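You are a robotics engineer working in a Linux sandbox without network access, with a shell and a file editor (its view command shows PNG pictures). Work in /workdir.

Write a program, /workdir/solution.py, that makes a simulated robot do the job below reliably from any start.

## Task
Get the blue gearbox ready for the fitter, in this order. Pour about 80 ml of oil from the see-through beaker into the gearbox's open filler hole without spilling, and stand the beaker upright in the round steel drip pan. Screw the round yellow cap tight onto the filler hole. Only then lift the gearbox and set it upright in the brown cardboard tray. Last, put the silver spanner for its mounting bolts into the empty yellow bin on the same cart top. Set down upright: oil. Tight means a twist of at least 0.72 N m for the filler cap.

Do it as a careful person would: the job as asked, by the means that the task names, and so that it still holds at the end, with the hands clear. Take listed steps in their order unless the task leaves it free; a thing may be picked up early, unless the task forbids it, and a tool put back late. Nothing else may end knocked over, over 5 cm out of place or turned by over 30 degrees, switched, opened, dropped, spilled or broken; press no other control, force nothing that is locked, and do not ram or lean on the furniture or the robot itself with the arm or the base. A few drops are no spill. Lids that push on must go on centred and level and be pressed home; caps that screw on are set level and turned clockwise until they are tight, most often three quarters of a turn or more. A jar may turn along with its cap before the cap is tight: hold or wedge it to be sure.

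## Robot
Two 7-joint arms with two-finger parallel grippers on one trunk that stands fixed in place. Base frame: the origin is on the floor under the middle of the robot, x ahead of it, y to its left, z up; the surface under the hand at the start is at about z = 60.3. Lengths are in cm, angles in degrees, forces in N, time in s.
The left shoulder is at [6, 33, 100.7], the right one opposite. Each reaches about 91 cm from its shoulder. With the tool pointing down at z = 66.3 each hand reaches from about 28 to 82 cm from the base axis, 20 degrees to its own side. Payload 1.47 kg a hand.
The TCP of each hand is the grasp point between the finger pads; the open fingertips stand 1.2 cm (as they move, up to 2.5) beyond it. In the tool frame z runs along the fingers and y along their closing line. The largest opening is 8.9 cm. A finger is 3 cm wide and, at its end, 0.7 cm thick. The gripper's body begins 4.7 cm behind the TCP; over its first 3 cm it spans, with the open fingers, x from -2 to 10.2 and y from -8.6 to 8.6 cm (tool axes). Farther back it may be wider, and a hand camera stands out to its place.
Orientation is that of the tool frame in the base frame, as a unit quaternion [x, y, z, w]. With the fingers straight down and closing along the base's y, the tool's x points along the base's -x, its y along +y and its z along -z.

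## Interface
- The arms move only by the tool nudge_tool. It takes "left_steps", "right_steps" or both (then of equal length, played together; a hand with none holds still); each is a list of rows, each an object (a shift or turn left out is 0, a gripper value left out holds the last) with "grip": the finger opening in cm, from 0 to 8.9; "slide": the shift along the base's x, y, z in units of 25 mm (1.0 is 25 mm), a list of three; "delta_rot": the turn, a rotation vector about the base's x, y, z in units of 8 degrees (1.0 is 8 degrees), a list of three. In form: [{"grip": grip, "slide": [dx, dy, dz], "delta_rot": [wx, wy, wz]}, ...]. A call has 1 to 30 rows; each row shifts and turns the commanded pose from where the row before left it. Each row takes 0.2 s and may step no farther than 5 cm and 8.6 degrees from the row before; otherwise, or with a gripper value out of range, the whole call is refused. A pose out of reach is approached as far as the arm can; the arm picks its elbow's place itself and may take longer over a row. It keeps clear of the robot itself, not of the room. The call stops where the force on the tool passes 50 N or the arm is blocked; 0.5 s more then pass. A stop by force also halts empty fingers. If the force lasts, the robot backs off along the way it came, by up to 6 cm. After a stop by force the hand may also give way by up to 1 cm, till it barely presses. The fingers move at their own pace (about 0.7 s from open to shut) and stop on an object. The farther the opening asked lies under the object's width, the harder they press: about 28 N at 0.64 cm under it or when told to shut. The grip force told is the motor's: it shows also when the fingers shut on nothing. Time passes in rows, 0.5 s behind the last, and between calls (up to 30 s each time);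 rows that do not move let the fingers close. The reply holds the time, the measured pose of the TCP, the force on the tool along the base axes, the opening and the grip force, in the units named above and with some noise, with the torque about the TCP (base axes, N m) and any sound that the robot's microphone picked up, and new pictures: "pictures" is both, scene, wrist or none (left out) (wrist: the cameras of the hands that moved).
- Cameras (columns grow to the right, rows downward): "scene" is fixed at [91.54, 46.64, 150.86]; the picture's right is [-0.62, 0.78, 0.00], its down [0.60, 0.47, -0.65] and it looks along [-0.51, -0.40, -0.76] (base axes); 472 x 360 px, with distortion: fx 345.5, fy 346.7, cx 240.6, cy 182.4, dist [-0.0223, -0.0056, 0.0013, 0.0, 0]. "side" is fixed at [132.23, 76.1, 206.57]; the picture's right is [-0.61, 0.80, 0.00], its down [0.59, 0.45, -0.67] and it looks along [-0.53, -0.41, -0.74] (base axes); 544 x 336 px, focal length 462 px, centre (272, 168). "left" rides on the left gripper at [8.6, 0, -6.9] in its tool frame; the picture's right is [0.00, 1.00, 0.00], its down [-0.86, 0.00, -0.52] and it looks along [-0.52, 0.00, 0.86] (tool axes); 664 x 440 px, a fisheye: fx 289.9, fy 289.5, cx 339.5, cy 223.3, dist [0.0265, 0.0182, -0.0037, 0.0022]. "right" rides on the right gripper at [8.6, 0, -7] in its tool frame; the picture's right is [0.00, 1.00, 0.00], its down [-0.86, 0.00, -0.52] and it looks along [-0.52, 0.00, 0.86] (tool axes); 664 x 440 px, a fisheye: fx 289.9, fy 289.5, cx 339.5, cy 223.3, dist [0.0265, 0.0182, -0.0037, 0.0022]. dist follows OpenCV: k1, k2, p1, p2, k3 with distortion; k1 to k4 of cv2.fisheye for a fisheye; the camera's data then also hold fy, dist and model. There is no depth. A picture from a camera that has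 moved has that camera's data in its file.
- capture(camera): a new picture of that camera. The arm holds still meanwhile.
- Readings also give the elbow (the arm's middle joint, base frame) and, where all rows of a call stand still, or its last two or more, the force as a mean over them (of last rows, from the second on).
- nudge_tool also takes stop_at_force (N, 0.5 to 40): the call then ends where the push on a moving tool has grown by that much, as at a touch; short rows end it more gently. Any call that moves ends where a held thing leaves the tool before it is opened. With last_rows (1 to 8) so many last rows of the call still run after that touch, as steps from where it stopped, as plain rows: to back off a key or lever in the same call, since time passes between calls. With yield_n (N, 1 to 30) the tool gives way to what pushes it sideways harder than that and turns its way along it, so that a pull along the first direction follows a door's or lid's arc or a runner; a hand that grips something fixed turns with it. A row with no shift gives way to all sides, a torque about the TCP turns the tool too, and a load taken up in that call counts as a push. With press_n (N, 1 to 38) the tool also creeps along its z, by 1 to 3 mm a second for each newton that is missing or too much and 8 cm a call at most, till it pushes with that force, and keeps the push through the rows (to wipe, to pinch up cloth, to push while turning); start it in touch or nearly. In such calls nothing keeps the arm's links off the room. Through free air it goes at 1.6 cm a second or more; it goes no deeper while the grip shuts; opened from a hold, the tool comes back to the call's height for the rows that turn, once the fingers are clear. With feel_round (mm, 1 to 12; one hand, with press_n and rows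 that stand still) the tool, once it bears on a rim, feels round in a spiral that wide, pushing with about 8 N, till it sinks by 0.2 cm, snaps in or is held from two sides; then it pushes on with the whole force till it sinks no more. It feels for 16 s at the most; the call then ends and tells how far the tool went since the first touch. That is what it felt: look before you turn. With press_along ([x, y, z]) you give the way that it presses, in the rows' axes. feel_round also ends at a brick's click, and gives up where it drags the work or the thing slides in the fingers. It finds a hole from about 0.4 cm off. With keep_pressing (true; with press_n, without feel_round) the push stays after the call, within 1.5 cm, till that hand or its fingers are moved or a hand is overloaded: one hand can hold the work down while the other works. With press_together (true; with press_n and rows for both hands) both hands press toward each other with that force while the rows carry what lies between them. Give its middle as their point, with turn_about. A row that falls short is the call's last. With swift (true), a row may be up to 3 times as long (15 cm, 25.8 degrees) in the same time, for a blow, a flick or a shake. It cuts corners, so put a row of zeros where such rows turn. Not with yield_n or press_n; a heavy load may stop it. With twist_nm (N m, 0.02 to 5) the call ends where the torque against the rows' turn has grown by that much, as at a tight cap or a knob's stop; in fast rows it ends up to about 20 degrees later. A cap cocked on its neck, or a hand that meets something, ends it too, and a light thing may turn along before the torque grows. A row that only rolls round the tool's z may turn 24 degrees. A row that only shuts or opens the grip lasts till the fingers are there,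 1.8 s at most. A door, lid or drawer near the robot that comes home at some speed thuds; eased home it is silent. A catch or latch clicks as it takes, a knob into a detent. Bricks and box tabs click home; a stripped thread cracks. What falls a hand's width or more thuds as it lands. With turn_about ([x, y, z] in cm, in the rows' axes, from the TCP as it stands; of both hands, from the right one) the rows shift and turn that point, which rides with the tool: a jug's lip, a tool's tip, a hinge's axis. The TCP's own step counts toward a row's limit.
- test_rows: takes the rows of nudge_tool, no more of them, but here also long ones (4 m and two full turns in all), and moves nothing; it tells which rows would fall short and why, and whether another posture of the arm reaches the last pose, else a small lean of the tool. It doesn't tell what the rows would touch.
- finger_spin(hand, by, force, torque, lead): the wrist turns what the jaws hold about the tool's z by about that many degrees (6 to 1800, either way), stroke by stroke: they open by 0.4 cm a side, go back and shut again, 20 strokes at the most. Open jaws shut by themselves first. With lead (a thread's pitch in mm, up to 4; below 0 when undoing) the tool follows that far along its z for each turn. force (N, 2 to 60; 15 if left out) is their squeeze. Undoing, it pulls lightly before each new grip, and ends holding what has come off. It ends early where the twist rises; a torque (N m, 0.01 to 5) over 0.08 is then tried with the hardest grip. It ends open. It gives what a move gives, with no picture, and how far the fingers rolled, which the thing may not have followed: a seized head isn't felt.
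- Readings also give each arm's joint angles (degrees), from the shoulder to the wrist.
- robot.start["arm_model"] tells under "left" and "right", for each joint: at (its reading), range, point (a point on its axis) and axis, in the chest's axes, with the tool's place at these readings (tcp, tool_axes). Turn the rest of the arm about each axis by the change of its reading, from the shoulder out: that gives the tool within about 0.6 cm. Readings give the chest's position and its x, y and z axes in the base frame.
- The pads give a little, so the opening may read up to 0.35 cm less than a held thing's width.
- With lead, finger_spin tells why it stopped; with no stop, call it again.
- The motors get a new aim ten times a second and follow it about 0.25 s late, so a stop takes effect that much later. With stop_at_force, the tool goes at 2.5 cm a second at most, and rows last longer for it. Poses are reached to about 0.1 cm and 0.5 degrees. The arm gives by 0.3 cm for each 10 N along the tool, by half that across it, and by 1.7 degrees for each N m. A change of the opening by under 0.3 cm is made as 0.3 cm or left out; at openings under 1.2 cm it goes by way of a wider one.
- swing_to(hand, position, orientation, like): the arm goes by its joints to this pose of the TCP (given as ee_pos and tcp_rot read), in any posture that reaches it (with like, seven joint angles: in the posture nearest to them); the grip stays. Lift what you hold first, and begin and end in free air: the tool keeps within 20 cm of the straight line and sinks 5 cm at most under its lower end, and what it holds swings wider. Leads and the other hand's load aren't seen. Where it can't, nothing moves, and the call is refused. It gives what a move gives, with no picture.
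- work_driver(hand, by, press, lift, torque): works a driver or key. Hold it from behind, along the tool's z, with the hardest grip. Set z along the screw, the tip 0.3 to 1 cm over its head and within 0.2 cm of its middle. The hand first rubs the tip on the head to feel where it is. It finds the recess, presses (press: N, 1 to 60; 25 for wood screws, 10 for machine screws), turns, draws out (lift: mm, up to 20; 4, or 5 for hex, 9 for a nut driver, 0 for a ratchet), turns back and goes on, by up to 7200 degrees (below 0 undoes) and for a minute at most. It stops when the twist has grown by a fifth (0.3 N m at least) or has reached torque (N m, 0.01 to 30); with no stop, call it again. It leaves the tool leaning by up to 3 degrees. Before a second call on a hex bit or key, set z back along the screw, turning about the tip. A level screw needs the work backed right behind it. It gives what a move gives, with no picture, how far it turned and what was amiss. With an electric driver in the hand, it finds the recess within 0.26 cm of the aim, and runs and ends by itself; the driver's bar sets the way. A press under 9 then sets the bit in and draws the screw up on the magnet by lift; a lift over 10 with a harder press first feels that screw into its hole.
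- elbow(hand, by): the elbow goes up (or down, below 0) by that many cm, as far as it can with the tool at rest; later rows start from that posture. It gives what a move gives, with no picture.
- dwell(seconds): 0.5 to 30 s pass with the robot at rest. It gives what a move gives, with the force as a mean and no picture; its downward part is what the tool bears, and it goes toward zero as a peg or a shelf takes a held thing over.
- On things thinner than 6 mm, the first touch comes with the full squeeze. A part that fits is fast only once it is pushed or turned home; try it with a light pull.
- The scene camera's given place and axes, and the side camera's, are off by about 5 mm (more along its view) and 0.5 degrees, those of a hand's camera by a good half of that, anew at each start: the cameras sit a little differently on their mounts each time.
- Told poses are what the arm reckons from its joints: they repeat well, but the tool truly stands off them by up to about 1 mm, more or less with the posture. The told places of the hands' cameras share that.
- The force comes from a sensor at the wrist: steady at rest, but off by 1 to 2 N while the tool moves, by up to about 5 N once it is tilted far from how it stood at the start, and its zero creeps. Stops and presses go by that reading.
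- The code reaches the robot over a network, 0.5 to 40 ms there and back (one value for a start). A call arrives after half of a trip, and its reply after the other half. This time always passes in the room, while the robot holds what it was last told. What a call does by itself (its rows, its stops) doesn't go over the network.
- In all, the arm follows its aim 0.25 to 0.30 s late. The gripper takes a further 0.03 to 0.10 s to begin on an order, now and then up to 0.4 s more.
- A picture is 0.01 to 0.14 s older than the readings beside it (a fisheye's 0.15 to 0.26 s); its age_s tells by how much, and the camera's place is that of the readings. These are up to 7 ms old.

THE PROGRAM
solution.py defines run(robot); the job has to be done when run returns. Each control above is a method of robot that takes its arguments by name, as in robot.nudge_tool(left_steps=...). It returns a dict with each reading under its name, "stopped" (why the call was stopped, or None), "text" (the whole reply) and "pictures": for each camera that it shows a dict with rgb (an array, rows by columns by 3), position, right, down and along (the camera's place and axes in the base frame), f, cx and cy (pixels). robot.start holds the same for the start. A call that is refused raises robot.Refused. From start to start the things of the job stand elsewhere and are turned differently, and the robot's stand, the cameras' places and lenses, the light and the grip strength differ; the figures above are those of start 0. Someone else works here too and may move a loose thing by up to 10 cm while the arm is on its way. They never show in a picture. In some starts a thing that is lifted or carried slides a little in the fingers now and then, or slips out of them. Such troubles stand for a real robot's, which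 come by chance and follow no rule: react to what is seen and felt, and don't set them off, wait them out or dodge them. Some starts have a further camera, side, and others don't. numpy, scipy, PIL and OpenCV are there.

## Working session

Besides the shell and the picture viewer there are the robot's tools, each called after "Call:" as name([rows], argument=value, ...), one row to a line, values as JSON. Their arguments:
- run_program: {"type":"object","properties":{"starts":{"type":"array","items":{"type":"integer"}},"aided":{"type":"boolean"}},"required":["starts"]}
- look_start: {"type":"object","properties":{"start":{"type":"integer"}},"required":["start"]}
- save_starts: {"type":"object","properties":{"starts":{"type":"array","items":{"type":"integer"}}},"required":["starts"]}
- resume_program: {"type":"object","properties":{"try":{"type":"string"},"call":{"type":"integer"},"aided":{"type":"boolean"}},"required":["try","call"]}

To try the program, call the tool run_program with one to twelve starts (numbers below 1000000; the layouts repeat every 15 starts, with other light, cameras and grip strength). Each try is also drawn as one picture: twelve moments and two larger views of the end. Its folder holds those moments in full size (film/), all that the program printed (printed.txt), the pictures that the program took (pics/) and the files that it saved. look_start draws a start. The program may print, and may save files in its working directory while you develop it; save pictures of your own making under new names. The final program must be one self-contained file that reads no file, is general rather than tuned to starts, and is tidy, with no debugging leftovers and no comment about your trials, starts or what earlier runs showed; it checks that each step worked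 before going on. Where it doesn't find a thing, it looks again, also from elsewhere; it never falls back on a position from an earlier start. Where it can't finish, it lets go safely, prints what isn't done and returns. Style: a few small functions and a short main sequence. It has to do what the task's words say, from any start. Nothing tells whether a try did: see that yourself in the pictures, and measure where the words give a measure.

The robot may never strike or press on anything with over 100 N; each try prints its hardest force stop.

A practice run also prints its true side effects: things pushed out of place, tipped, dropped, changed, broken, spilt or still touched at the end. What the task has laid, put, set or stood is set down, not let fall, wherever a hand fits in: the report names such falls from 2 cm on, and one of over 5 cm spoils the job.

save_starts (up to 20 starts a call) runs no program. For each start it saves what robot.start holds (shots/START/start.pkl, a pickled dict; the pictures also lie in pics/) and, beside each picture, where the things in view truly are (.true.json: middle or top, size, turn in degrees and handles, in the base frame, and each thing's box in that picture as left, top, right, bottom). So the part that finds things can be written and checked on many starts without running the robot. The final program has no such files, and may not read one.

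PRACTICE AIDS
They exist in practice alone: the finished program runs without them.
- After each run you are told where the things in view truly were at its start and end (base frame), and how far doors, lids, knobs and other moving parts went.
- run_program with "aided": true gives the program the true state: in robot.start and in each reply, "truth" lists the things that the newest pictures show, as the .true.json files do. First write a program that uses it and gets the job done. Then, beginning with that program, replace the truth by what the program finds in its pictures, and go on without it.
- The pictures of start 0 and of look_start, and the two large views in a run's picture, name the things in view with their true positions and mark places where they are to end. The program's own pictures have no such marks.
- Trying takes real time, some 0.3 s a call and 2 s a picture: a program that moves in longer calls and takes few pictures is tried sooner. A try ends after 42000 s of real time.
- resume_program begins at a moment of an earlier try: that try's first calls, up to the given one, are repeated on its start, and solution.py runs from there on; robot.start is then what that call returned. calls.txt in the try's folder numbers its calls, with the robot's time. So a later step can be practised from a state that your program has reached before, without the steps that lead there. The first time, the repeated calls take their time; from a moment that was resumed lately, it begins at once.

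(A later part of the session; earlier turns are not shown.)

```bash
cd /workdir && for s in 6 10; do echo == $s; grep -E "stow_spanner|>>>|thud|TRUTH" runs/018_start$s/log.txt | sed 's/trial.stow_spanner.//; s/ T\[[^]]*\]//g; s/ q\[[^]]*\]//' | cut -c1-170 | tail -75; done
```

```text
== 6
   TRUTH gearbox [ 48.49  -6.89 166.  ] -> [ 51.56 -10.1   13.  ] z 66.2
>>> Could not set the gearbox in the tray: the carry was stopped: stopped in row 8 (left hand): the arm was blocked (hand on something outside); the commanded pose is now
   TRUTH gearbox [ 51.56 -10.1   13.  ] -> [72.84 -2.44  7.  ] z 68.8
   TRUTH tray [ 81.1   1.2 179. ] -> [  80.6    1.1 -180. ] z 60.7
>>> Could not set the gearbox in the tray: not found: capped gearbox
#261 t461 r3 grip  | L1 [42.0 45.0 100.0 0.1 -0.1 0.1] F[-0.2 -0.5 -0.5] w3.96 g0.1
#262 t466 r16 approach/travel  | L17 [52.4 13.5 86.3 -84.7 -0.1 -0.2] F[0.0 -0.6 -0.2] w3.96 g0.1
  FIND spanner approach/relocate/find v62 z86 err [-0.02 -0.02  0.21] sure 1.43 (0.2s)
#265 t474 r22 approach  | L19 [52.5 13.6 72.6 -85.1 0.1 0.2] F[-0.2 -0.5 -0.5] w3.96 g0.1
  REFINE spanner approach/in_place/refine v63 z73 err [-0.04 -0.02  0.27] share 0.88
#268 t478 r9 approach  | L8 [52.4 13.5 66.6 -84.6 0.1 0.1] F[-0.1 -0.4 -0.4] w3.96 g0.1
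  REFINE spanner approach/in_place/refine v64 z67 err [-0.04 -0.02  0.32] share 0.76
#271 t481 r6 approach  | L4 [52.6 13.6 63.7 -84.5 -0.1 -0.2] F[0.1 -0.5 -0.6] w3.96 g0.3
  REFINE spanner approach/in_place/refine v65 z64 err [-0.03 -0.    0.24] share 0.67
#274 t483 r3 approach  | L1 [52.4 13.6 63.6 -85.1 -0.1 -0.2] F[0.0 -0.6 -0.6] w3.96 g0.0
#275 t485 r6 touch_down  | L11 [52.5 13.6 62.7 -85.1 -0.1 -0.2] F[-0.1 -0.6 0.1] w3.96 g0.0
#276 t486 r3  | L1 [52.5 13.6 62.9 -85.1 -0.1 -0.2] F[-0.1 -0.7 -0.5] w3.96 g0.0
#277 t487 r4 take_up/grip  | L1 [52.5 13.6 62.9 -85.1 -0.1 -0.2] F[0.0 -0.7 -0.7] w1.36 g28.0
#278 t488 r5 take_up  | L4 [52.4 13.6 64.9 -85.1 -0.1 -0.2] F[0.0 -0.7 -1.7] w1.36 g27.9
#279 t491 r7 take_up/rise  | L8 [52.4 13.6 86.4 -85.1 -0.1 -0.2] F[0.0 -0.9 -1.7] w1.36 g27.8
#280 t495 r14 approach/travel  | L12 [82.9 29.8 86.2 -83.9 0.3 24.2] F[-0.3 0.2 -1.4] w1.36 g27.7
   TRUTH spanner [52.5 13.6 95. ] -> [83.9 30.  96. ] z 84.0
  FIND bin approach/relocate/find v66 z86 err [-2.77 -0.19  0.34] sure 1.52 (0.2s)
#283 t498 r8 approach/travel  | L1 [80.2 30.5 86.3 -84.1 -0.4 23.9] F[-0.2 -0.3 -1.4] w1.36 g28.0
   TRUTH spanner [83.9 30.  96. ] -> [81.2 30.6 96. ] z 84.1
  FIND bin approach/relocate/find v67 z86 err [0.11 0.1  0.07] sure 1.45 (0.2s)
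#286 t502 r8 approach/travel  | L1 [83.2 30.7 86.4 -83.9 0.4 24.1] F[-0.1 -0.2 -1.6] w1.36 g27.9
   TRUTH spanner [81.2 30.6 96. ] -> [84.2 30.8 96. ] z 84.2
  FIND bin approach/relocate/find v68 z86 err [ 0.25 -1.86 90.02] sure 1.50 (0.2s)
#289 t510 r25 approach/travel  | L26 [77.9 27.0 86.4 36.3 -0.3 -23.6] F[0.1 -0.1 -1.8] w1.36 g28.0
   TRUTH spanner [84.2 30.8 96. ] -> [  78.4   26.2 -144. ] z 84.2
  FIND bin approach/relocate/find v69 z86 err [0.11 0.2  0.21] sure 1.48 (0.2s)
>>> Could not put the spanner into the bin: the hands do not get to the bin
   TRUTH spanner [  78.4   26.2 -144. ] -> [52.5 13.6 95. ] z 60.7
#313 t567 r15 approach/travel  | L18 [52.4 13.5 86.3 -85.1 0.2 -0.0] F[-0.2 -0.5 -0.5] w3.88 g0.0
  FIND spanner approach/relocate/find v74 z86 err [-0.04 -0.09  0.01] sure 1.42 (0.2s)
#316 t575 r21 approach  | L19 [52.4 13.5 72.6 -85.1 0.2 -0.0] F[-0.2 -0.4 -0.3] w3.88 g0.0
  REFINE spanner approach/in_place/refine v75 z73 err [-0.04 -0.03  0.04] share 0.91
#319 t579 r9 approach  | L8 [52.5 13.6 66.7 -85.1 -0.3 0.2] F[-0.1 -0.3 -0.2] w3.88 g0.1
  REFINE spanner approach/in_place/refine v76 z67 err [-0.05 -0.04  0.07] share 0.78
#322 t582 r6 approach  | L5 [52.5 13.6 63.6 -85.1 0.2 -0.1] F[-0.2 -0.1 -0.3] w3.88 g0.1
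  REFINE spanner approach/in_place/refine v77 z64 err [-0.06 -0.04  0.02] share 0.74
#325 t584 r3 approach  | L1 [52.4 13.6 63.7 -85.1 0.2 -0.0] F[-0.1 -0.4 -0.1] w3.88 g0.1
#326 t586 r7 touch_down  | L11 [52.5 13.5 62.7 -85.1 0.2 -0.0] F[-0.3 -0.5 -0.4] w3.88 g0.0
#327 t587 r3  | L1 [52.4 13.6 62.9 -85.1 0.2 -0.1] F[-0.2 -0.7 -0.5] w3.88 g0.1
#328 t588 r4 take_up/grip  | L1 [52.5 13.6 62.9 -85.1 0.2 -0.1] F[-0.1 -0.7 0.3] w1.36 g28.3
#329 t590 r5 take_up  | L4 [52.4 13.6 64.8 -85.1 0.2 -0.1] F[-0.1 -0.6 -1.6] w1.36 g27.8
#330 t592 r7 take_up/rise  | L8 [52.5 13.6 86.4 -85.1 0.2 -0.1] F[-0.3 -0.4 -1.8] w1.36 g28.4
#331 t596 r15 approach/travel  | L12 [82.8 30.3 86.2 -83.7 0.0 23.9] F[0.0 -0.2 -1.3] w1.36 g27.5
   TRUTH spanner [52.5 13.6 95. ] -> [83.7 30.4 96. ] z 84.2
  FIND bin approach/relocate/find v78 z86 err [ 0.26 -0.99 -0.64] sure 1.43 (0.2s)
#334 t601 r15 approach  | L10 [83.3 29.6 78.8 -84.5 -0.1 24.2] F[-0.2 -0.2 -1.2] w1.36 g28.0
   TRUTH spanner [83.7 30.4 96. ] -> [84.2 29.8 96. ] z 76.8
  REFINE bin approach/in_place/refine v79 z79 err [ 0.26 -1.33 -1.21] share 0.38
#337 t603 r3 approach  | L2 [83.3 29.1 78.9 -85.1 -0.1 24.2] F[-0.2 -0.2 -1.5] w1.36 g27.8
#338 t604 r3 set_down  | L1 [83.2 29.3 77.7 -85.6 -0.1 24.0] F[-0.2 -0.2 -1.9] w1.36 g27.8
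#339 t606 r7 set_down  | L24 [83.3 29.3 74.4 -85.6 -0.1 24.2] F[0.1 0.0 -0.2] w0.0 g22.7
   NOTE stopped in row 8 (left hand): the held thing left the tool; the commanded pose is now the measured one | heard: thud stops so far: 1 stopped in row 8 (left hand):
>>> Could not put the spanner into the bin: a move was stopped: stopped in row 8 (left hand): the held thing left the tool; the commanded pose is now the measured one
>>> real 1590 calls 342 pics 80
== 10
>>> Could not pour the oil and stand the beaker in the pan: the left arm fell short of its aim
   TRUTH gearbox [ 37.48 -10.81  58.  ] -> [44.24 -4.87  5.  ] z 66.2
>>> Could not set the gearbox in the tray: the carry was stopped: stopped in row 10 (left hand): the arm was blocked; the commanded pose is now the measured one
   TRUTH gearbox [44.24 -4.87  5.  ] -> [ 70.7  -25.72  10.  ] z 66.6
>>> Could not set the gearbox in the tray: the carry was stopped: stopped in row 2 (left hand): the arm was blocked (hand on something outside); the commanded pose is now
#318 t550 r5 grip  | L1 [42.0 45.0 100.0 -0.2 -0.1 -0.2] F[-0.6 0.3 0.6] w4.01 g0.1
#319 t555 r14 approach/travel  | L14 [54.8 25.7 86.3 65.6 0.2 0.4] F[-0.6 0.2 0.5] w4.01 g0.0
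   TRUTH gearbox [ 70.7  -25.72  10.  ] -> [ 71.34 -24.92  18.  ] z 68.2
   TRUTH tray [  74.1  -22.3 -176. ] -> [  73.6  -22.6 -175. ] z 60.7
  FIND spanner approach/relocate/find v75 z86 err [-0.04 -0.08 -0.33] sure 2.06 (0.2s)
#322 t562 r19 approach  | L19 [54.8 25.7 72.6 65.8 -0.0 0.2] F[-0.8 0.1 0.8] w4.01 g0.0
  REFINE spanner approach/in_place/refine v76 z73 err [-0.03 -0.1  -0.43] share 0.88
#325 t567 r9 approach  | L8 [54.7 25.7 66.7 65.4 0.0 -0.2] F[-0.8 0.3 0.8] w4.01 g0.1
  REFINE spanner approach/in_place/refine v77 z67 err [-0.05 -0.08 -0.43] share 0.86
#328 t570 r6 approach  | L5 [54.8 25.7 63.6 65.4 0.0 -0.2] F[-0.8 0.3 0.7] w4.01 g0.0
  REFINE spanner approach/in_place/refine v78 z64 err [-0.04 -0.11 -0.31] share 0.75
#331 t571 r3 approach  | L1 [54.8 25.7 63.6 65.9 0.0 -0.2] F[-0.8 0.2 0.4] w4.01 g0.0
#332 t574 r6 touch_down  | L11 [54.7 25.7 62.7 65.9 -0.1 -0.1] F[-0.6 0.1 1.0] w4.01 g0.1
#333 t574 r2  | L1 [54.7 25.7 62.9 65.9 0.0 -0.2] F[-1.1 0.2 0.8] w4.01 g0.1
#334 t575 r4 take_up/grip  | L1 [54.7 25.7 62.9 65.9 0.0 -0.2] F[-1.3 0.5 0.5] w1.37 g24.8
#335 t577 r4 take_up  | L4 [54.7 25.7 64.9 65.9 0.0 -0.2] F[-1.0 0.2 -0.6] w1.37 g24.7
#336 t578 r6 take_up/rise  | L8 [54.7 25.7 81.4 65.9 -0.0 -0.3] F[-0.9 0.5 0.4] w0.0 g19.8
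   NOTE stopped in row 6 (left hand): the held thing left the tool; the commanded pose is now the measured one | heard: thud stops so far: 2 stopped in row 6 (left hand):
>>> Could not put the spanner into the bin: a move was stopped: stopped in row 6 (left hand): the held thing left the tool; the commanded pose is now the measured one
#352 t606 r3 grip  | L1 [42.0 45.1 100.0 0.2 -0.2 0.0] F[-1.1 0.2 0.3] w4.01 g0.0
#353 t611 r13 approach/travel  | L14 [54.9 25.6 86.2 67.8 0.1 -0.1] F[-1.1 0.4 0.4] w4.01 g0.2
  FIND spanner approach/relocate/find v83 z86 err [-0.13 -0.08 -0.01] sure 2.08 (0.2s)
#356 t618 r20 approach  | L19 [55.0 25.7 72.6 67.8 0.1 -0.1] F[-1.1 0.3 0.7] w4.01 g0.0
  REFINE spanner approach/in_place/refine v84 z73 err [-0.07 -0.06  0.  ] share 0.86
#359 t622 r8 approach  | L8 [55.0 25.7 66.7 68.2 0.1 -0.1] F[-1.0 0.6 0.6] w4.01 g0.1
  REFINE spanner approach/in_place/refine v85 z67 err [-0.07 -0.06  0.03] share 0.79
#362 t625 r6 approach  | L5 [55.0 25.8 63.6 68.2 0.1 0.1] F[-1.0 0.5 0.7] w4.01 g0.1
  REFINE spanner approach/in_place/refine v86 z64 err [-0.07 -0.05  0.03] share 0.76
#365 t627 r2 approach  | L1 [55.0 25.7 63.7 67.8 0.1 0.1] F[-1.1 0.4 0.5] w4.01 g0.0
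#366 t629 r6 touch_down  | L11 [55.0 25.8 62.7 67.8 0.1 0.1] F[-1.3 0.5 0.9] w4.01 g0.0
#367 t630 r3  | L1 [55.1 25.8 63.0 67.8 0.2 0.0] F[-1.2 0.3 0.4] w4.01 g0.0
#368 t631 r3 take_up/grip  | L1 [55.1 25.8 62.9 68.0 0.1 0.1] F[-1.2 0.3 0.6] w1.37 g24.9
#369 t632 r4 take_up  | L4 [55.1 25.7 65.0 67.8 0.1 -0.1] F[-1.2 0.3 -0.6] w1.37 g24.9
#370 t634 r7 take_up/rise  | L8 [55.1 25.7 86.3 67.8 -0.0 0.0] F[-0.6 0.3 -0.8] w1.37 g25.4
#371 t640 r19 approach/travel  | L18 [66.6 21.0 86.2 -17.4 0.0 12.1] F[-1.2 0.3 -0.7] w1.37 g24.5
#372 t644 r14 approach/travel  | L18 [78.2 16.2 86.3 -102.5 0.1 23.9] F[-1.0 0.6 -0.5] w1.37 g25.3
   TRUTH spanner [  55.1   25.8 -112. ] -> [79.1 16.  78. ] z 84.2
  FIND bin approach/relocate/find v87 z86 err [-0.05 -2.08 86.88] sure 1.45 (0.3s)
#375 t652 r26 approach/travel  | L25 [75.3 15.7 86.3 14.4 12.1 0.3] F[-0.8 0.4 -0.7] w1.37 g24.9
   TRUTH spanner [79.1 16.  78. ] -> [  75.8   15.9 -165. ] z 83.9
  FIND bin approach/relocate/find v88 z86 err [-0.09  0.21 -0.15] sure 1.67 (0.2s)
#378 t660 r23 approach/travel  | L24 [76.8 17.2 86.3 -102.2 0.2 12.1] F[-0.9 0.4 0.7] w0.0 g20.2
   NOTE stopped in row 24 (left hand): the held thing left the tool; the commanded pose is now the measured one | heard: thud stops so far: 2 stopped in row 24 (left hand
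>>> Could not put the spanner into the bin: a move was stopped: stopped in row 24 (left hand): the held thing left the tool; the commanded pose is now the measured one
>>> real 1458 calls 380 pics 89
```

```bash
cd /workdir && grep -l -i -r "side effects" runs/018_start10 runs/018_start6 2>/dev/null; tail -5 runs/018_start10/calls.txt | cut -c1-200; for s in 0 6 10; do echo == $s; grep -E "MEASURE|find_rim|take_up/rise|set_down/grip" runs/015_start$s/log.txt runs/018_start$s/log.txt | cut -c1-170; done
```

```text
376 653.4 s dwell
377 653.4 s capture
378 660.3 s nudge_tool
379 661.2 s nudge_tool
380 663.3 s swing_to
== 0
runs/015_start0/log.txt:#61 t105 r6 pour_oil/take_up/rise  | L10 [48.7 -0.4 86.4 -20.4 45.4 0.1] F[-0.3 0.4 -2.2] T[-0.02 -0.01 0.0] w6.96 g24.6 q[-77 -28 116 144 -11 -19
runs/015_start0/log.txt:  FIT pour_oil/measure_oil/find_rim/fit_outline (array([0.52, 0.04, 2.86]), array([0.78], dtype=float32))
runs/015_start0/log.txt:   MEASURE_OIL (np.float64(193.68726341408797), array([0.52, 0.04, 2.86]))
runs/015_start0/log.txt:  FIT pour_oil/pour/find_rim/fit_outline (array([ 0.88, -0.07,  2.01]), array([0.85], dtype=float32))
runs/015_start0/log.txt:  FIT pour_oil/measure_oil/find_rim/fit_outline (array([ 1.12, -0.05,  2.16]), array([0.97], dtype=float32))
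runs/015_start0/log.txt:   MEASURE_OIL (np.float64(152.70517615700192), array([ 1.12, -0.05,  2.16]))
runs/015_start0/log.txt:  FIT pour_oil/pour/find_rim/fit_outline (array([1.08, 0.08, 2.45]), array([0.63], dtype=float32))
runs/015_start0/log.txt:  FIT pour_oil/measure_oil/find_rim/fit_outline (array([ 1.12, -0.05,  2.17]), array([0.96], dtype=float32))
runs/015_start0/log.txt:   MEASURE_OIL (np.float64(150.17980994813158), array([ 1.12, -0.05,  2.17]))
runs/015_start0/log.txt:  FIT pour_oil/pour/find_rim/fit_outline (array([ 1.02, -0.03,  1.94]), array([0.85], dtype=float32))
runs/015_start0/log.txt:  FIT pour_oil/measure_oil/find_rim/fit_outline (array([ 1.05, -0.03,  1.93]), array([0.94], dtype=float32))
runs/015_start0/log.txt:   MEASURE_OIL (np.float64(125.1574339570721), array([ 1.05, -0.03,  1.93]))
runs/015_start0/log.txt:  FIT pour_oil/pour/find_rim/fit_outline (array([ 1.03, -0.02,  1.94]), array([0.81], dtype=float32))
runs/015_start0/log.txt:  FIT pour_oil/measure_oil/find_rim/fit_outline (array([ 1.16, -0.07,  2.  ]), array([1.], dtype=float32))
runs/015_start0/log.txt:   MEASURE_OIL (np.float64(89.61660840105608), array([ 1.16, -0.07,  2.  ]))
runs/015_start0/log.txt:  FIT pour_oil/stand_beaker/find_rim/fit_outline (array([ 1.18, -0.06,  2.04]), array([0.98], dtype=float32))
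runs/015_start0/log.txt:#136 t285 r8 pour_oil/stand_beaker/set_down/grip  | L1 [25.7 27.5 70.8 -129.7 45.0 -0.1] F[0.3 0.3 -0.1] T[-0.01 0.07 0.02] w8.88 g0.1 q[-161 -59 
runs/015_start0/log.txt:#157 t319 r5 fit_cap/set_cap_on/take_up/rise  | R8 [50.2 -20.3 86.3 20.7 0.3 -0.1] F[0.1 -0.8 0.1] T[0.12 0.02 0.0] w6.36 g28.0 q[-1 6 18 128 -3 4
runs/015_start0/log.txt:#180 t368 r1 get_clear/let_go/set_down/grip  | R1 [50.2 -20.2 62.6 20.5 0.2 0.2] F[0.3 -0.5 0.5] T[0.08 0.06 0.0] w8.88 g0.1 q[6 42 8 125 -22 14 1
runs/015_start0/log.txt:#211 t428 r7 fit_cap/set_cap_on/take_up/rise  | R8 [50.2 -20.4 86.3 7.6 0.1 -0.2] F[0.3 -0.6 0.2] T[0.08 0.05 -0.01] w6.32 g27.0 q[19 6 -3 128 0 4
runs/015_start0/log.txt:#234 t478 r2 get_clear/let_go/set_down/grip  | R1 [50.3 -20.3 62.7 7.7 0.3 -0.3] F[0.0 -0.3 0.4] T[0.04 0.0 0.0] w8.8 g0.1 q[16 42 0 126 -2 12 10]
runs/015_start0/log.txt:#265 t537 r5 fit_cap/set_cap_on/take_up/rise  | R8 [50.4 -20.4 86.4 11.7 -0.1 0.0] F[0.1 -0.4 0.8] T[0.04 0.0 -0.01] w6.32 g26.3 q[17 6 -1 128 0 4
runs/015_start0/log.txt:#288 t588 r2 get_clear/let_go/set_down/grip  | R1 [50.4 -20.4 62.6 11.7 0.1 0.1] F[-0.2 -0.3 0.7] T[0.04 -0.05 0.0] w8.8 g0.0 q[15 42 1 126 -2 12 
runs/015_start0/log.txt:#319 t645 r5 fit_cap/set_cap_on/take_up/rise  | R8 [50.4 -20.5 86.3 9.3 -0.2 0.4] F[-0.2 -0.2 0.6] T[0.03 -0.05 -0.01] w6.32 g27.4 q[16 7 0 127 0 
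runs/015_start0/log.txt:#342 t696 r2 get_clear/let_go/set_down/grip  | R1 [50.5 -20.5 62.5 9.3 -0.4 0.4] F[0.4 -0.4 0.1] T[0.06 0.04 0.0] w8.8 g0.0 q[15 42 1 125 0 13 6]
runs/018_start0/log.txt:#75 t125 r10 trial/pour_oil/take_up/rise  | L10 [49.0 -1.0 86.4 35.4 44.8 0.1] F[-0.1 0.0 -2.0] T[-0.05 0.02 -0.01] w7.05 g27.4 q[-71 -44 116 115 
runs/018_start0/log.txt:  FIT trial/pour_oil/measure/measure/find_rim/fit_outline (array([ 2.36,  0.09, -1.62]), array([0.73], dtype=float32))
runs/018_start0/log.txt:   MEASURE 195.4 rim [ 0.52 -0.09  2.81] pitch 0.3 true 0
runs/018_start0/log.txt:  FIT trial/pour_oil/stand_beaker/measure/measure/find_rim/fit_outline (array([ 2.34,  0.04, -1.61]), array([0.76], dtype=float32))
runs/018_start0/log.txt:   MEASURE 196.9 rim [ 0.51 -0.04  2.79] pitch 0.1 true 0
runs/018_start0/log.txt:#95 t171 r1 trial/pour_oil/stand_beaker/set_down/grip  | L1 [25.3 26.8 69.9 -135.4 45.3 0.0] F[0.2 0.3 0.0] T[-0.01 0.06 0.02] w8.88 g0.1 q[-4 22 
runs/018_start0/log.txt:#116 t205 r4 trial/fit_cap/set_cap_on/take_up/rise  | R8 [50.1 -20.3 86.4 23.4 -0.1 0.0] F[0.2 -0.6 0.2] T[0.09 0.05 -0.01] w6.4 g28.1 q[-2 6 18 1
runs/018_start0/log.txt:#285 t482 r4 trial/stow_spanner/take_up/rise  | L8 [41.9 22.0 86.3 -89.8 -0.0 -0.2] F[0.2 0.3 -1.2] T[-0.06 0.03 0.0] w1.36 g27.6 q[6 -9 11 145 2 
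runs/018_start0/log.txt:#296 t505 r2 trial/stow_spanner/set_down/grip  | L1 [65.6 30.8 63.3 -29.8 -0.0 0.0] F[0.3 0.2 -0.2] T[-0.05 0.04 0.01] w3.0 g0.0 q[2 56 0 92 -1 32
== 6
runs/015_start6/log.txt:#61 t104 r18 pour_oil/take_up/rise  | L10 [61.2 8.2 86.2 -31.4 44.9 -0.3] F[0.0 0.1 -2.4] T[-0.01 0.03 0.0] w6.96 g25.8 q[11 23 6 130 -27 -19 14]
runs/015_start6/log.txt:  FIT pour_oil/measure_oil/find_rim/fit_outline (array([ 0.48, -0.06,  2.79]), array([0.78], dtype=float32))
runs/015_start6/log.txt:   MEASURE_OIL (np.float64(208.02693200300544), array([ 0.48, -0.06,  2.79]))
runs/015_start6/log.txt:  FIT pour_oil/pour/find_rim/fit_outline (array([0.88, 0.1 , 2.89]), array([0.65], dtype=float32))
runs/015_start6/log.txt:  FIT pour_oil/measure_oil/find_rim/fit_outline (array([1.01, 0.03, 2.66]), array([0.91], dtype=float32))
runs/015_start6/log.txt:   MEASURE_OIL (np.float64(189.798917354804), array([1.01, 0.03, 2.66]))
runs/015_start6/log.txt:  FIT pour_oil/pour/find_rim/fit_outline (array([0.99, 0.12, 2.96]), array([0.58], dtype=float32))
runs/015_start6/log.txt:  FIT pour_oil/measure_oil/find_rim/fit_outline (array([1.02, 0.02, 2.65]), array([0.9], dtype=float32))
runs/015_start6/log.txt:   MEASURE_OIL (np.float64(180.763456194361), array([1.02, 0.02, 2.65]))
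runs/015_start6/log.txt:  FIT pour_oil/pour/find_rim/fit_outline (array([0.87, 0.03, 2.57]), array([0.85], dtype=float32))
runs/015_start6/log.txt:  FIT pour_oil/measure_oil/find_rim/fit_outline (array([0.9 , 0.01, 2.53]), array([0.95], dtype=float32))
runs/015_start6/log.txt:   MEASURE_OIL (np.float64(137.61614517537953), array([0.9 , 0.01, 2.53]))
runs/015_start6/log.txt:  FIT pour_oil/measure_oil/find_rim/fit_outline (array([ 0.91, -0.01,  2.5 ]), array([0.96], dtype=float32))
runs/015_start6/log.txt:   MEASURE_OIL (np.float64(143.88483079089696), array([ 0.91, -0.01,  2.5 ]))
runs/015_start6/log.txt:  FIT pour_oil/measure_oil/find_rim/fit_outline (array([ 0.83, -0.  ,  2.47]), array([0.97], dtype=float32))
runs/015_start6/log.txt:   MEASURE_OIL (np.float64(135.11602076655763), array([ 0.83, -0.  ,  2.47]))
runs/015_start6/log.txt:#133 t278 r2 get_clear/let_go/set_down/grip  | L1 [61.3 8.2 70.0 -31.1 44.9 -0.3] F[-0.1 -0.2 0.0] T[0.01 0.01 0.02] w8.88 g0.0 q[-9 59 38 121 17 
runs/015_start6/log.txt:#164 t331 r15 pour_oil/take_up/rise  | L10 [61.2 8.1 86.3 -23.3 45.0 -0.1] F[0.0 -0.1 -1.9] T[0.0 0.01 0.02] w6.96 g25.4 q[64 36 -57 122 -62 -31 7
runs/015_start6/log.txt:  FIT pour_oil/measure_oil/find_rim/fit_outline (array([ 0.59, -0.04,  2.74]), array([0.82], dtype=float32))
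runs/015_start6/log.txt:   MEASURE_OIL (np.float64(133.8675317624012), array([ 0.59, -0.04,  2.74]))
runs/015_start6/log.txt:#178 t366 r7 get_clear/let_go/set_down/grip  | L1 [61.3 8.2 70.5 -23.2 45.3 0.1] F[0.2 0.0 -0.3] T[-0.02 0.0 -0.01] w8.88 g0.1 q[48 56 -31 121 -20
runs/015_start6/log.txt:#209 t422 r5 pour_oil/take_up/rise  | L10 [60.9 8.2 86.4 -20.1 45.1 -0.0] F[-0.2 -0.2 -2.0] T[0.0 0.0 0.02] w6.77 g19.3 q[41 22 -17 133 -4 -19 12]
runs/015_start6/log.txt:  FIT pour_oil/measure_oil/find_rim/fit_outline (array([ 0.56, -0.04,  2.85]), array([0.76], dtype=float32))
runs/015_start6/log.txt:   MEASURE_OIL (np.float64(140.12046772637922), array([ 0.56, -0.04,  2.85]))
runs/015_start6/log.txt:#223 t458 r7 get_clear/let_go/set_down/grip  | L1 [60.9 8.3 70.0 -19.9 45.0 -0.4] F[0.1 0.0 -0.4] T[-0.02 0.0 -0.01] w8.88 g0.1 q[41 52 -18 123 -6
runs/015_start6/log.txt:#253 t509 r5 pour_oil/take_up/rise  | L10 [60.3 8.5 86.3 -27.4 45.2 0.4] F[-0.1 -0.3 -2.2] T[0.02 -0.01 0.03] w6.96 g25.2 q[15 21 9 134 -2 -20 -4]
runs/015_start6/log.txt:  FIT pour_oil/measure_oil/find_rim/fit_outline (array([ 0.48, -0.05,  2.74]), array([0.8], dtype=float32))
runs/015_start6/log.txt:   MEASURE_OIL (np.float64(135.11602076655763), array([ 0.48, -0.05,  2.74]))
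runs/015_start6/log.txt:  FIT pour_oil/pour/find_rim/fit_outline (array([ 0.56, -0.  ,  2.76]), array([0.75], dtype=float32))
runs/015_start6/log.txt:  FIT pour_oil/measure_oil/find_rim/fit_outline (array([0.76, 0.01, 2.69]), array([0.94], dtype=float32))
runs/015_start6/log.txt:   MEASURE_OIL (np.float64(122.67824731215735), array([0.76, 0.01, 2.69]))
runs/015_start6/log.txt:  FIT pour_oil/stand_beaker/find_rim/fit_outline (array([0.77, 0.02, 2.68]), array([0.94], dtype=float32))
runs/015_start6/log.txt:#288 t579 r2 pour_oil/stand_beaker/set_down/grip  | L1 [48.1 8.1 69.9 -123.6 45.1 0.1] F[0.1 -0.7 -0.5] T[0.03 0.07 -0.05] w8.88 g0.0 q[-48 91 70 
runs/018_start6/log.txt:#61 t107 r4 trial/pour_oil/take_up/rise  | L10 [61.2 7.7 86.4 48.6 45.1 0.0] F[-0.2 -0.2 -2.6] T[0.02 -0.02 0.0] w6.72 g27.6 q[11 38 36 95 -72 75 
runs/018_start6/log.txt:  FIT trial/pour_oil/measure/measure/find_rim/fit_outline (array([ 2.4 ,  0.02, -1.54]), array([0.85], dtype=float32))
runs/018_start6/log.txt:   MEASURE 208.8 rim [ 0.61 -0.02  2.79] pitch 0.4 true 0
runs/018_start6/log.txt:  FIT trial/pour_oil/stand_beaker/measure/measure/find_rim/fit_outline (array([ 2.43, -0.03, -1.54]), array([0.88], dtype=float32))
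runs/018_start6/log.txt:   MEASURE 208.1 rim [0.63 0.03 2.8 ] pitch 0.3 true 1
runs/018_start6/log.txt:#81 t152 r1 trial/pour_oil/stand_beaker/set_down/grip  | L1 [35.7 14.4 69.9 -130.2 45.4 0.2] F[0.0 -0.6 -0.3] T[0.02 0.04 -0.03] w8.88 g0.1 q[33 3
runs/018_start6/log.txt:#102 t186 r4 trial/fit_cap/set_cap_on/take_up/rise  | R8 [65.7 -18.0 86.3 23.3 -0.0 0.0] F[-0.1 0.0 -0.1] T[0.0 -0.01 0.0] w6.36 g26.9 q[5 34 12 8
runs/018_start6/log.txt:#279 t491 r7 trial/stow_spanner/take_up/rise  | L8 [52.4 13.6 86.4 -85.1 -0.1 -0.2] F[0.0 -0.9 -1.7] T[0.12 0.02 -0.01] w1.36 g27.8 q[10 14 13 118
runs/018_start6/log.txt:#297 t532 r3 trial/get_clear/let_go/set_down/grip  | L1 [52.5 13.6 63.1 -85.1 -0.2 -0.1] F[-0.2 -0.7 -0.5] T[0.11 0.01 0.0] w3.88 g0.1 q[16 45 6 1
runs/018_start6/log.txt:#330 t592 r7 trial/stow_spanner/take_up/rise  | L8 [52.5 13.6 86.4 -85.1 0.2 -0.1] F[-0.3 -0.4 -1.8] T[0.07 0.0 0.0] w1.36 g28.4 q[16 14 6 118 -2 
== 10
runs/015_start10/log.txt:#61 t103 r16 pour_oil/take_up/rise  | L10 [42.9 16.8 86.4 49.0 44.9 -0.2] F[0.0 0.0 -2.1] T[-0.01 -0.04 -0.03] w6.76 g23.7 q[-47 -44 91 146 -2 36
runs/015_start10/log.txt:  FIT pour_oil/measure_oil/find_rim/fit_outline (array([0.65, 0.04, 2.7 ]), array([0.87], dtype=float32))
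runs/015_start10/log.txt:   MEASURE_OIL (np.float64(167.94610269356198), array([0.65, 0.04, 2.7 ]))
runs/015_start10/log.txt:  FIT pour_oil/pour/find_rim/fit_outline (array([0.65, 0.02, 2.66]), array([0.88], dtype=float32))
runs/015_start10/log.txt:  FIT pour_oil/measure_oil/find_rim/fit_outline (array([ 0.66, -0.03,  2.71]), array([0.89], dtype=float32))
runs/015_start10/log.txt:   MEASURE_OIL (np.float64(79.96548435012878), array([ 0.66, -0.03,  2.71]))
runs/015_start10/log.txt:  FIT pour_oil/stand_beaker/find_rim/fit_outline (array([ 0.6 , -0.07,  2.49]), array([0.91], dtype=float32))
runs/015_start10/log.txt:#91 t176 r24 pour_oil/stand_beaker/set_down/grip  | L1 [30.4 26.6 70.3 -121.6 45.1 -0.0] F[-0.5 0.1 0.4] T[0.04 -0.08 0.04] w8.87 g0.0 q[-162 -62
runs/015_start10/log.txt:#112 t209 r6 fit_cap/set_cap_on/take_up/rise  | R8 [55.2 -24.6 86.4 6.3 0.1 0.1] F[-0.2 -0.2 -0.1] T[0.03 -0.02 0.0] w6.37 g24.8 q[-4 13 14 119 -
runs/015_start10/log.txt:#135 t258 r2 get_clear/let_go/set_down/grip  | R1 [55.3 -24.6 62.7 6.0 0.4 0.2] F[-0.2 -0.1 0.0] T[0.01 -0.03 0.0] w8.83 g0.0 q[1 46 7 117 -16 18
runs/015_start10/log.txt:#166 t312 r6 fit_cap/set_cap_on/take_up/rise  | R8 [55.2 -24.6 86.4 4.9 -0.0 -0.3] F[-0.1 -0.2 -0.2] T[0.01 -0.02 0.0] w6.33 g25.0 q[14 13 -4 119
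runs/015_start10/log.txt:#189 t360 r3 get_clear/let_go/set_down/grip  | R1 [55.3 -24.5 62.6 4.8 -0.1 -0.2] F[-0.3 -0.1 0.0] T[0.01 -0.04 0.0] w8.83 g0.1 q[10 46 -1 117 1 
runs/015_start10/log.txt:#220 t416 r6 fit_cap/set_cap_on/take_up/rise  | R8 [55.2 -24.6 86.4 5.0 -0.3 -0.1] F[-0.3 -0.1 -0.4] T[0.0 -0.03 0.0] w6.33 g24.9 q[13 13 -4 119 
runs/015_start10/log.txt:#243 t464 r3 get_clear/let_go/set_down/grip  | R1 [55.3 -24.6 62.7 4.8 -0.0 -0.5] F[-0.3 -0.4 -0.2] T[0.05 -0.03 0.01] w8.83 g0.0 q[11 45 -1 117 
runs/015_start10/log.txt:#274 t520 r5 fit_cap/set_cap_on/take_up/rise  | R8 [55.2 -24.6 86.2 4.5 -0.0 0.0] F[-0.2 -0.1 -0.4] T[0.01 -0.02 -0.01] w6.33 g25.3 q[13 13 -4 11
runs/018_start10/log.txt:#61 t107 r11 trial/pour_oil/take_up/rise  | L10 [43.0 16.8 86.3 70.0 44.8 -0.2] F[-0.1 -0.2 -2.1] T[0.01 -0.06 -0.03] w6.99 g24.1 q[-61 -43 100 1
runs/018_start10/log.txt:#70 t129 r2 trial/get_clear/let_go/set_down/grip  | L1 [43.1 16.7 69.6 70.2 44.9 -0.3] F[0.1 0.0 -0.1] T[0.02 -0.05 0.0] w8.83 g0.0 q[-83 -56 129
runs/018_start10/log.txt:#101 t186 r5 trial/pour_oil/take_up/rise  | L10 [43.0 16.9 86.2 60.8 45.1 0.2] F[0.0 0.3 -1.9] T[-0.05 -0.04 -0.05] w6.8 g24.6 q[-61 -24 103 136 
runs/018_start10/log.txt:  FIT trial/pour_oil/measure/measure/find_rim/fit_outline (array([ 1.99, -0.01, -1.33]), array([0.88], dtype=float32))
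runs/018_start10/log.txt:   MEASURE 164.9 rim [0.47 0.01 2.35] pitch 1.7 true 2
runs/018_start10/log.txt:  FIT trial/pour_oil/stand_beaker/measure/measure/find_rim/fit_outline (array([ 1.69,  0.07, -0.87]), array([0.86], dtype=float32))
runs/018_start10/log.txt:   MEASURE 165.4 rim [ 0.58 -0.07  1.81] pitch 2.5 true 3
runs/018_start10/log.txt:#121 t234 r1 trial/pour_oil/stand_beaker/set_down/grip  | L1 [30.4 26.5 70.8 -120.2 47.6 -0.0] F[-0.4 0.2 0.1] T[0.01 -0.06 0.03] w8.87 g0.0 q[8 
runs/018_start10/log.txt:#142 t267 r4 trial/fit_cap/set_cap_on/take_up/rise  | R8 [55.0 -24.7 86.4 -2.6 -0.0 0.1] F[-0.3 -0.1 -0.2] T[0.01 -0.05 0.0] w6.4 g25.2 q[14 12 -
runs/018_start10/log.txt:#336 t578 r6 trial/stow_spanner/take_up/rise  | L8 [54.7 25.7 81.4 65.9 -0.0 -0.3] F[-0.9 0.5 0.4] T[-0.07 -0.14 -0.01] w0.0 g19.8 q[-6 17 14 123
runs/018_start10/log.txt:#370 t634 r7 trial/stow_spanner/take_up/rise  | L8 [55.1 25.7 86.3 67.8 -0.0 0.0] F[-0.6 0.3 -0.8] T[-0.05 -0.1 -0.02] w1.37 g25.4 q[6 12 2 120 -
```

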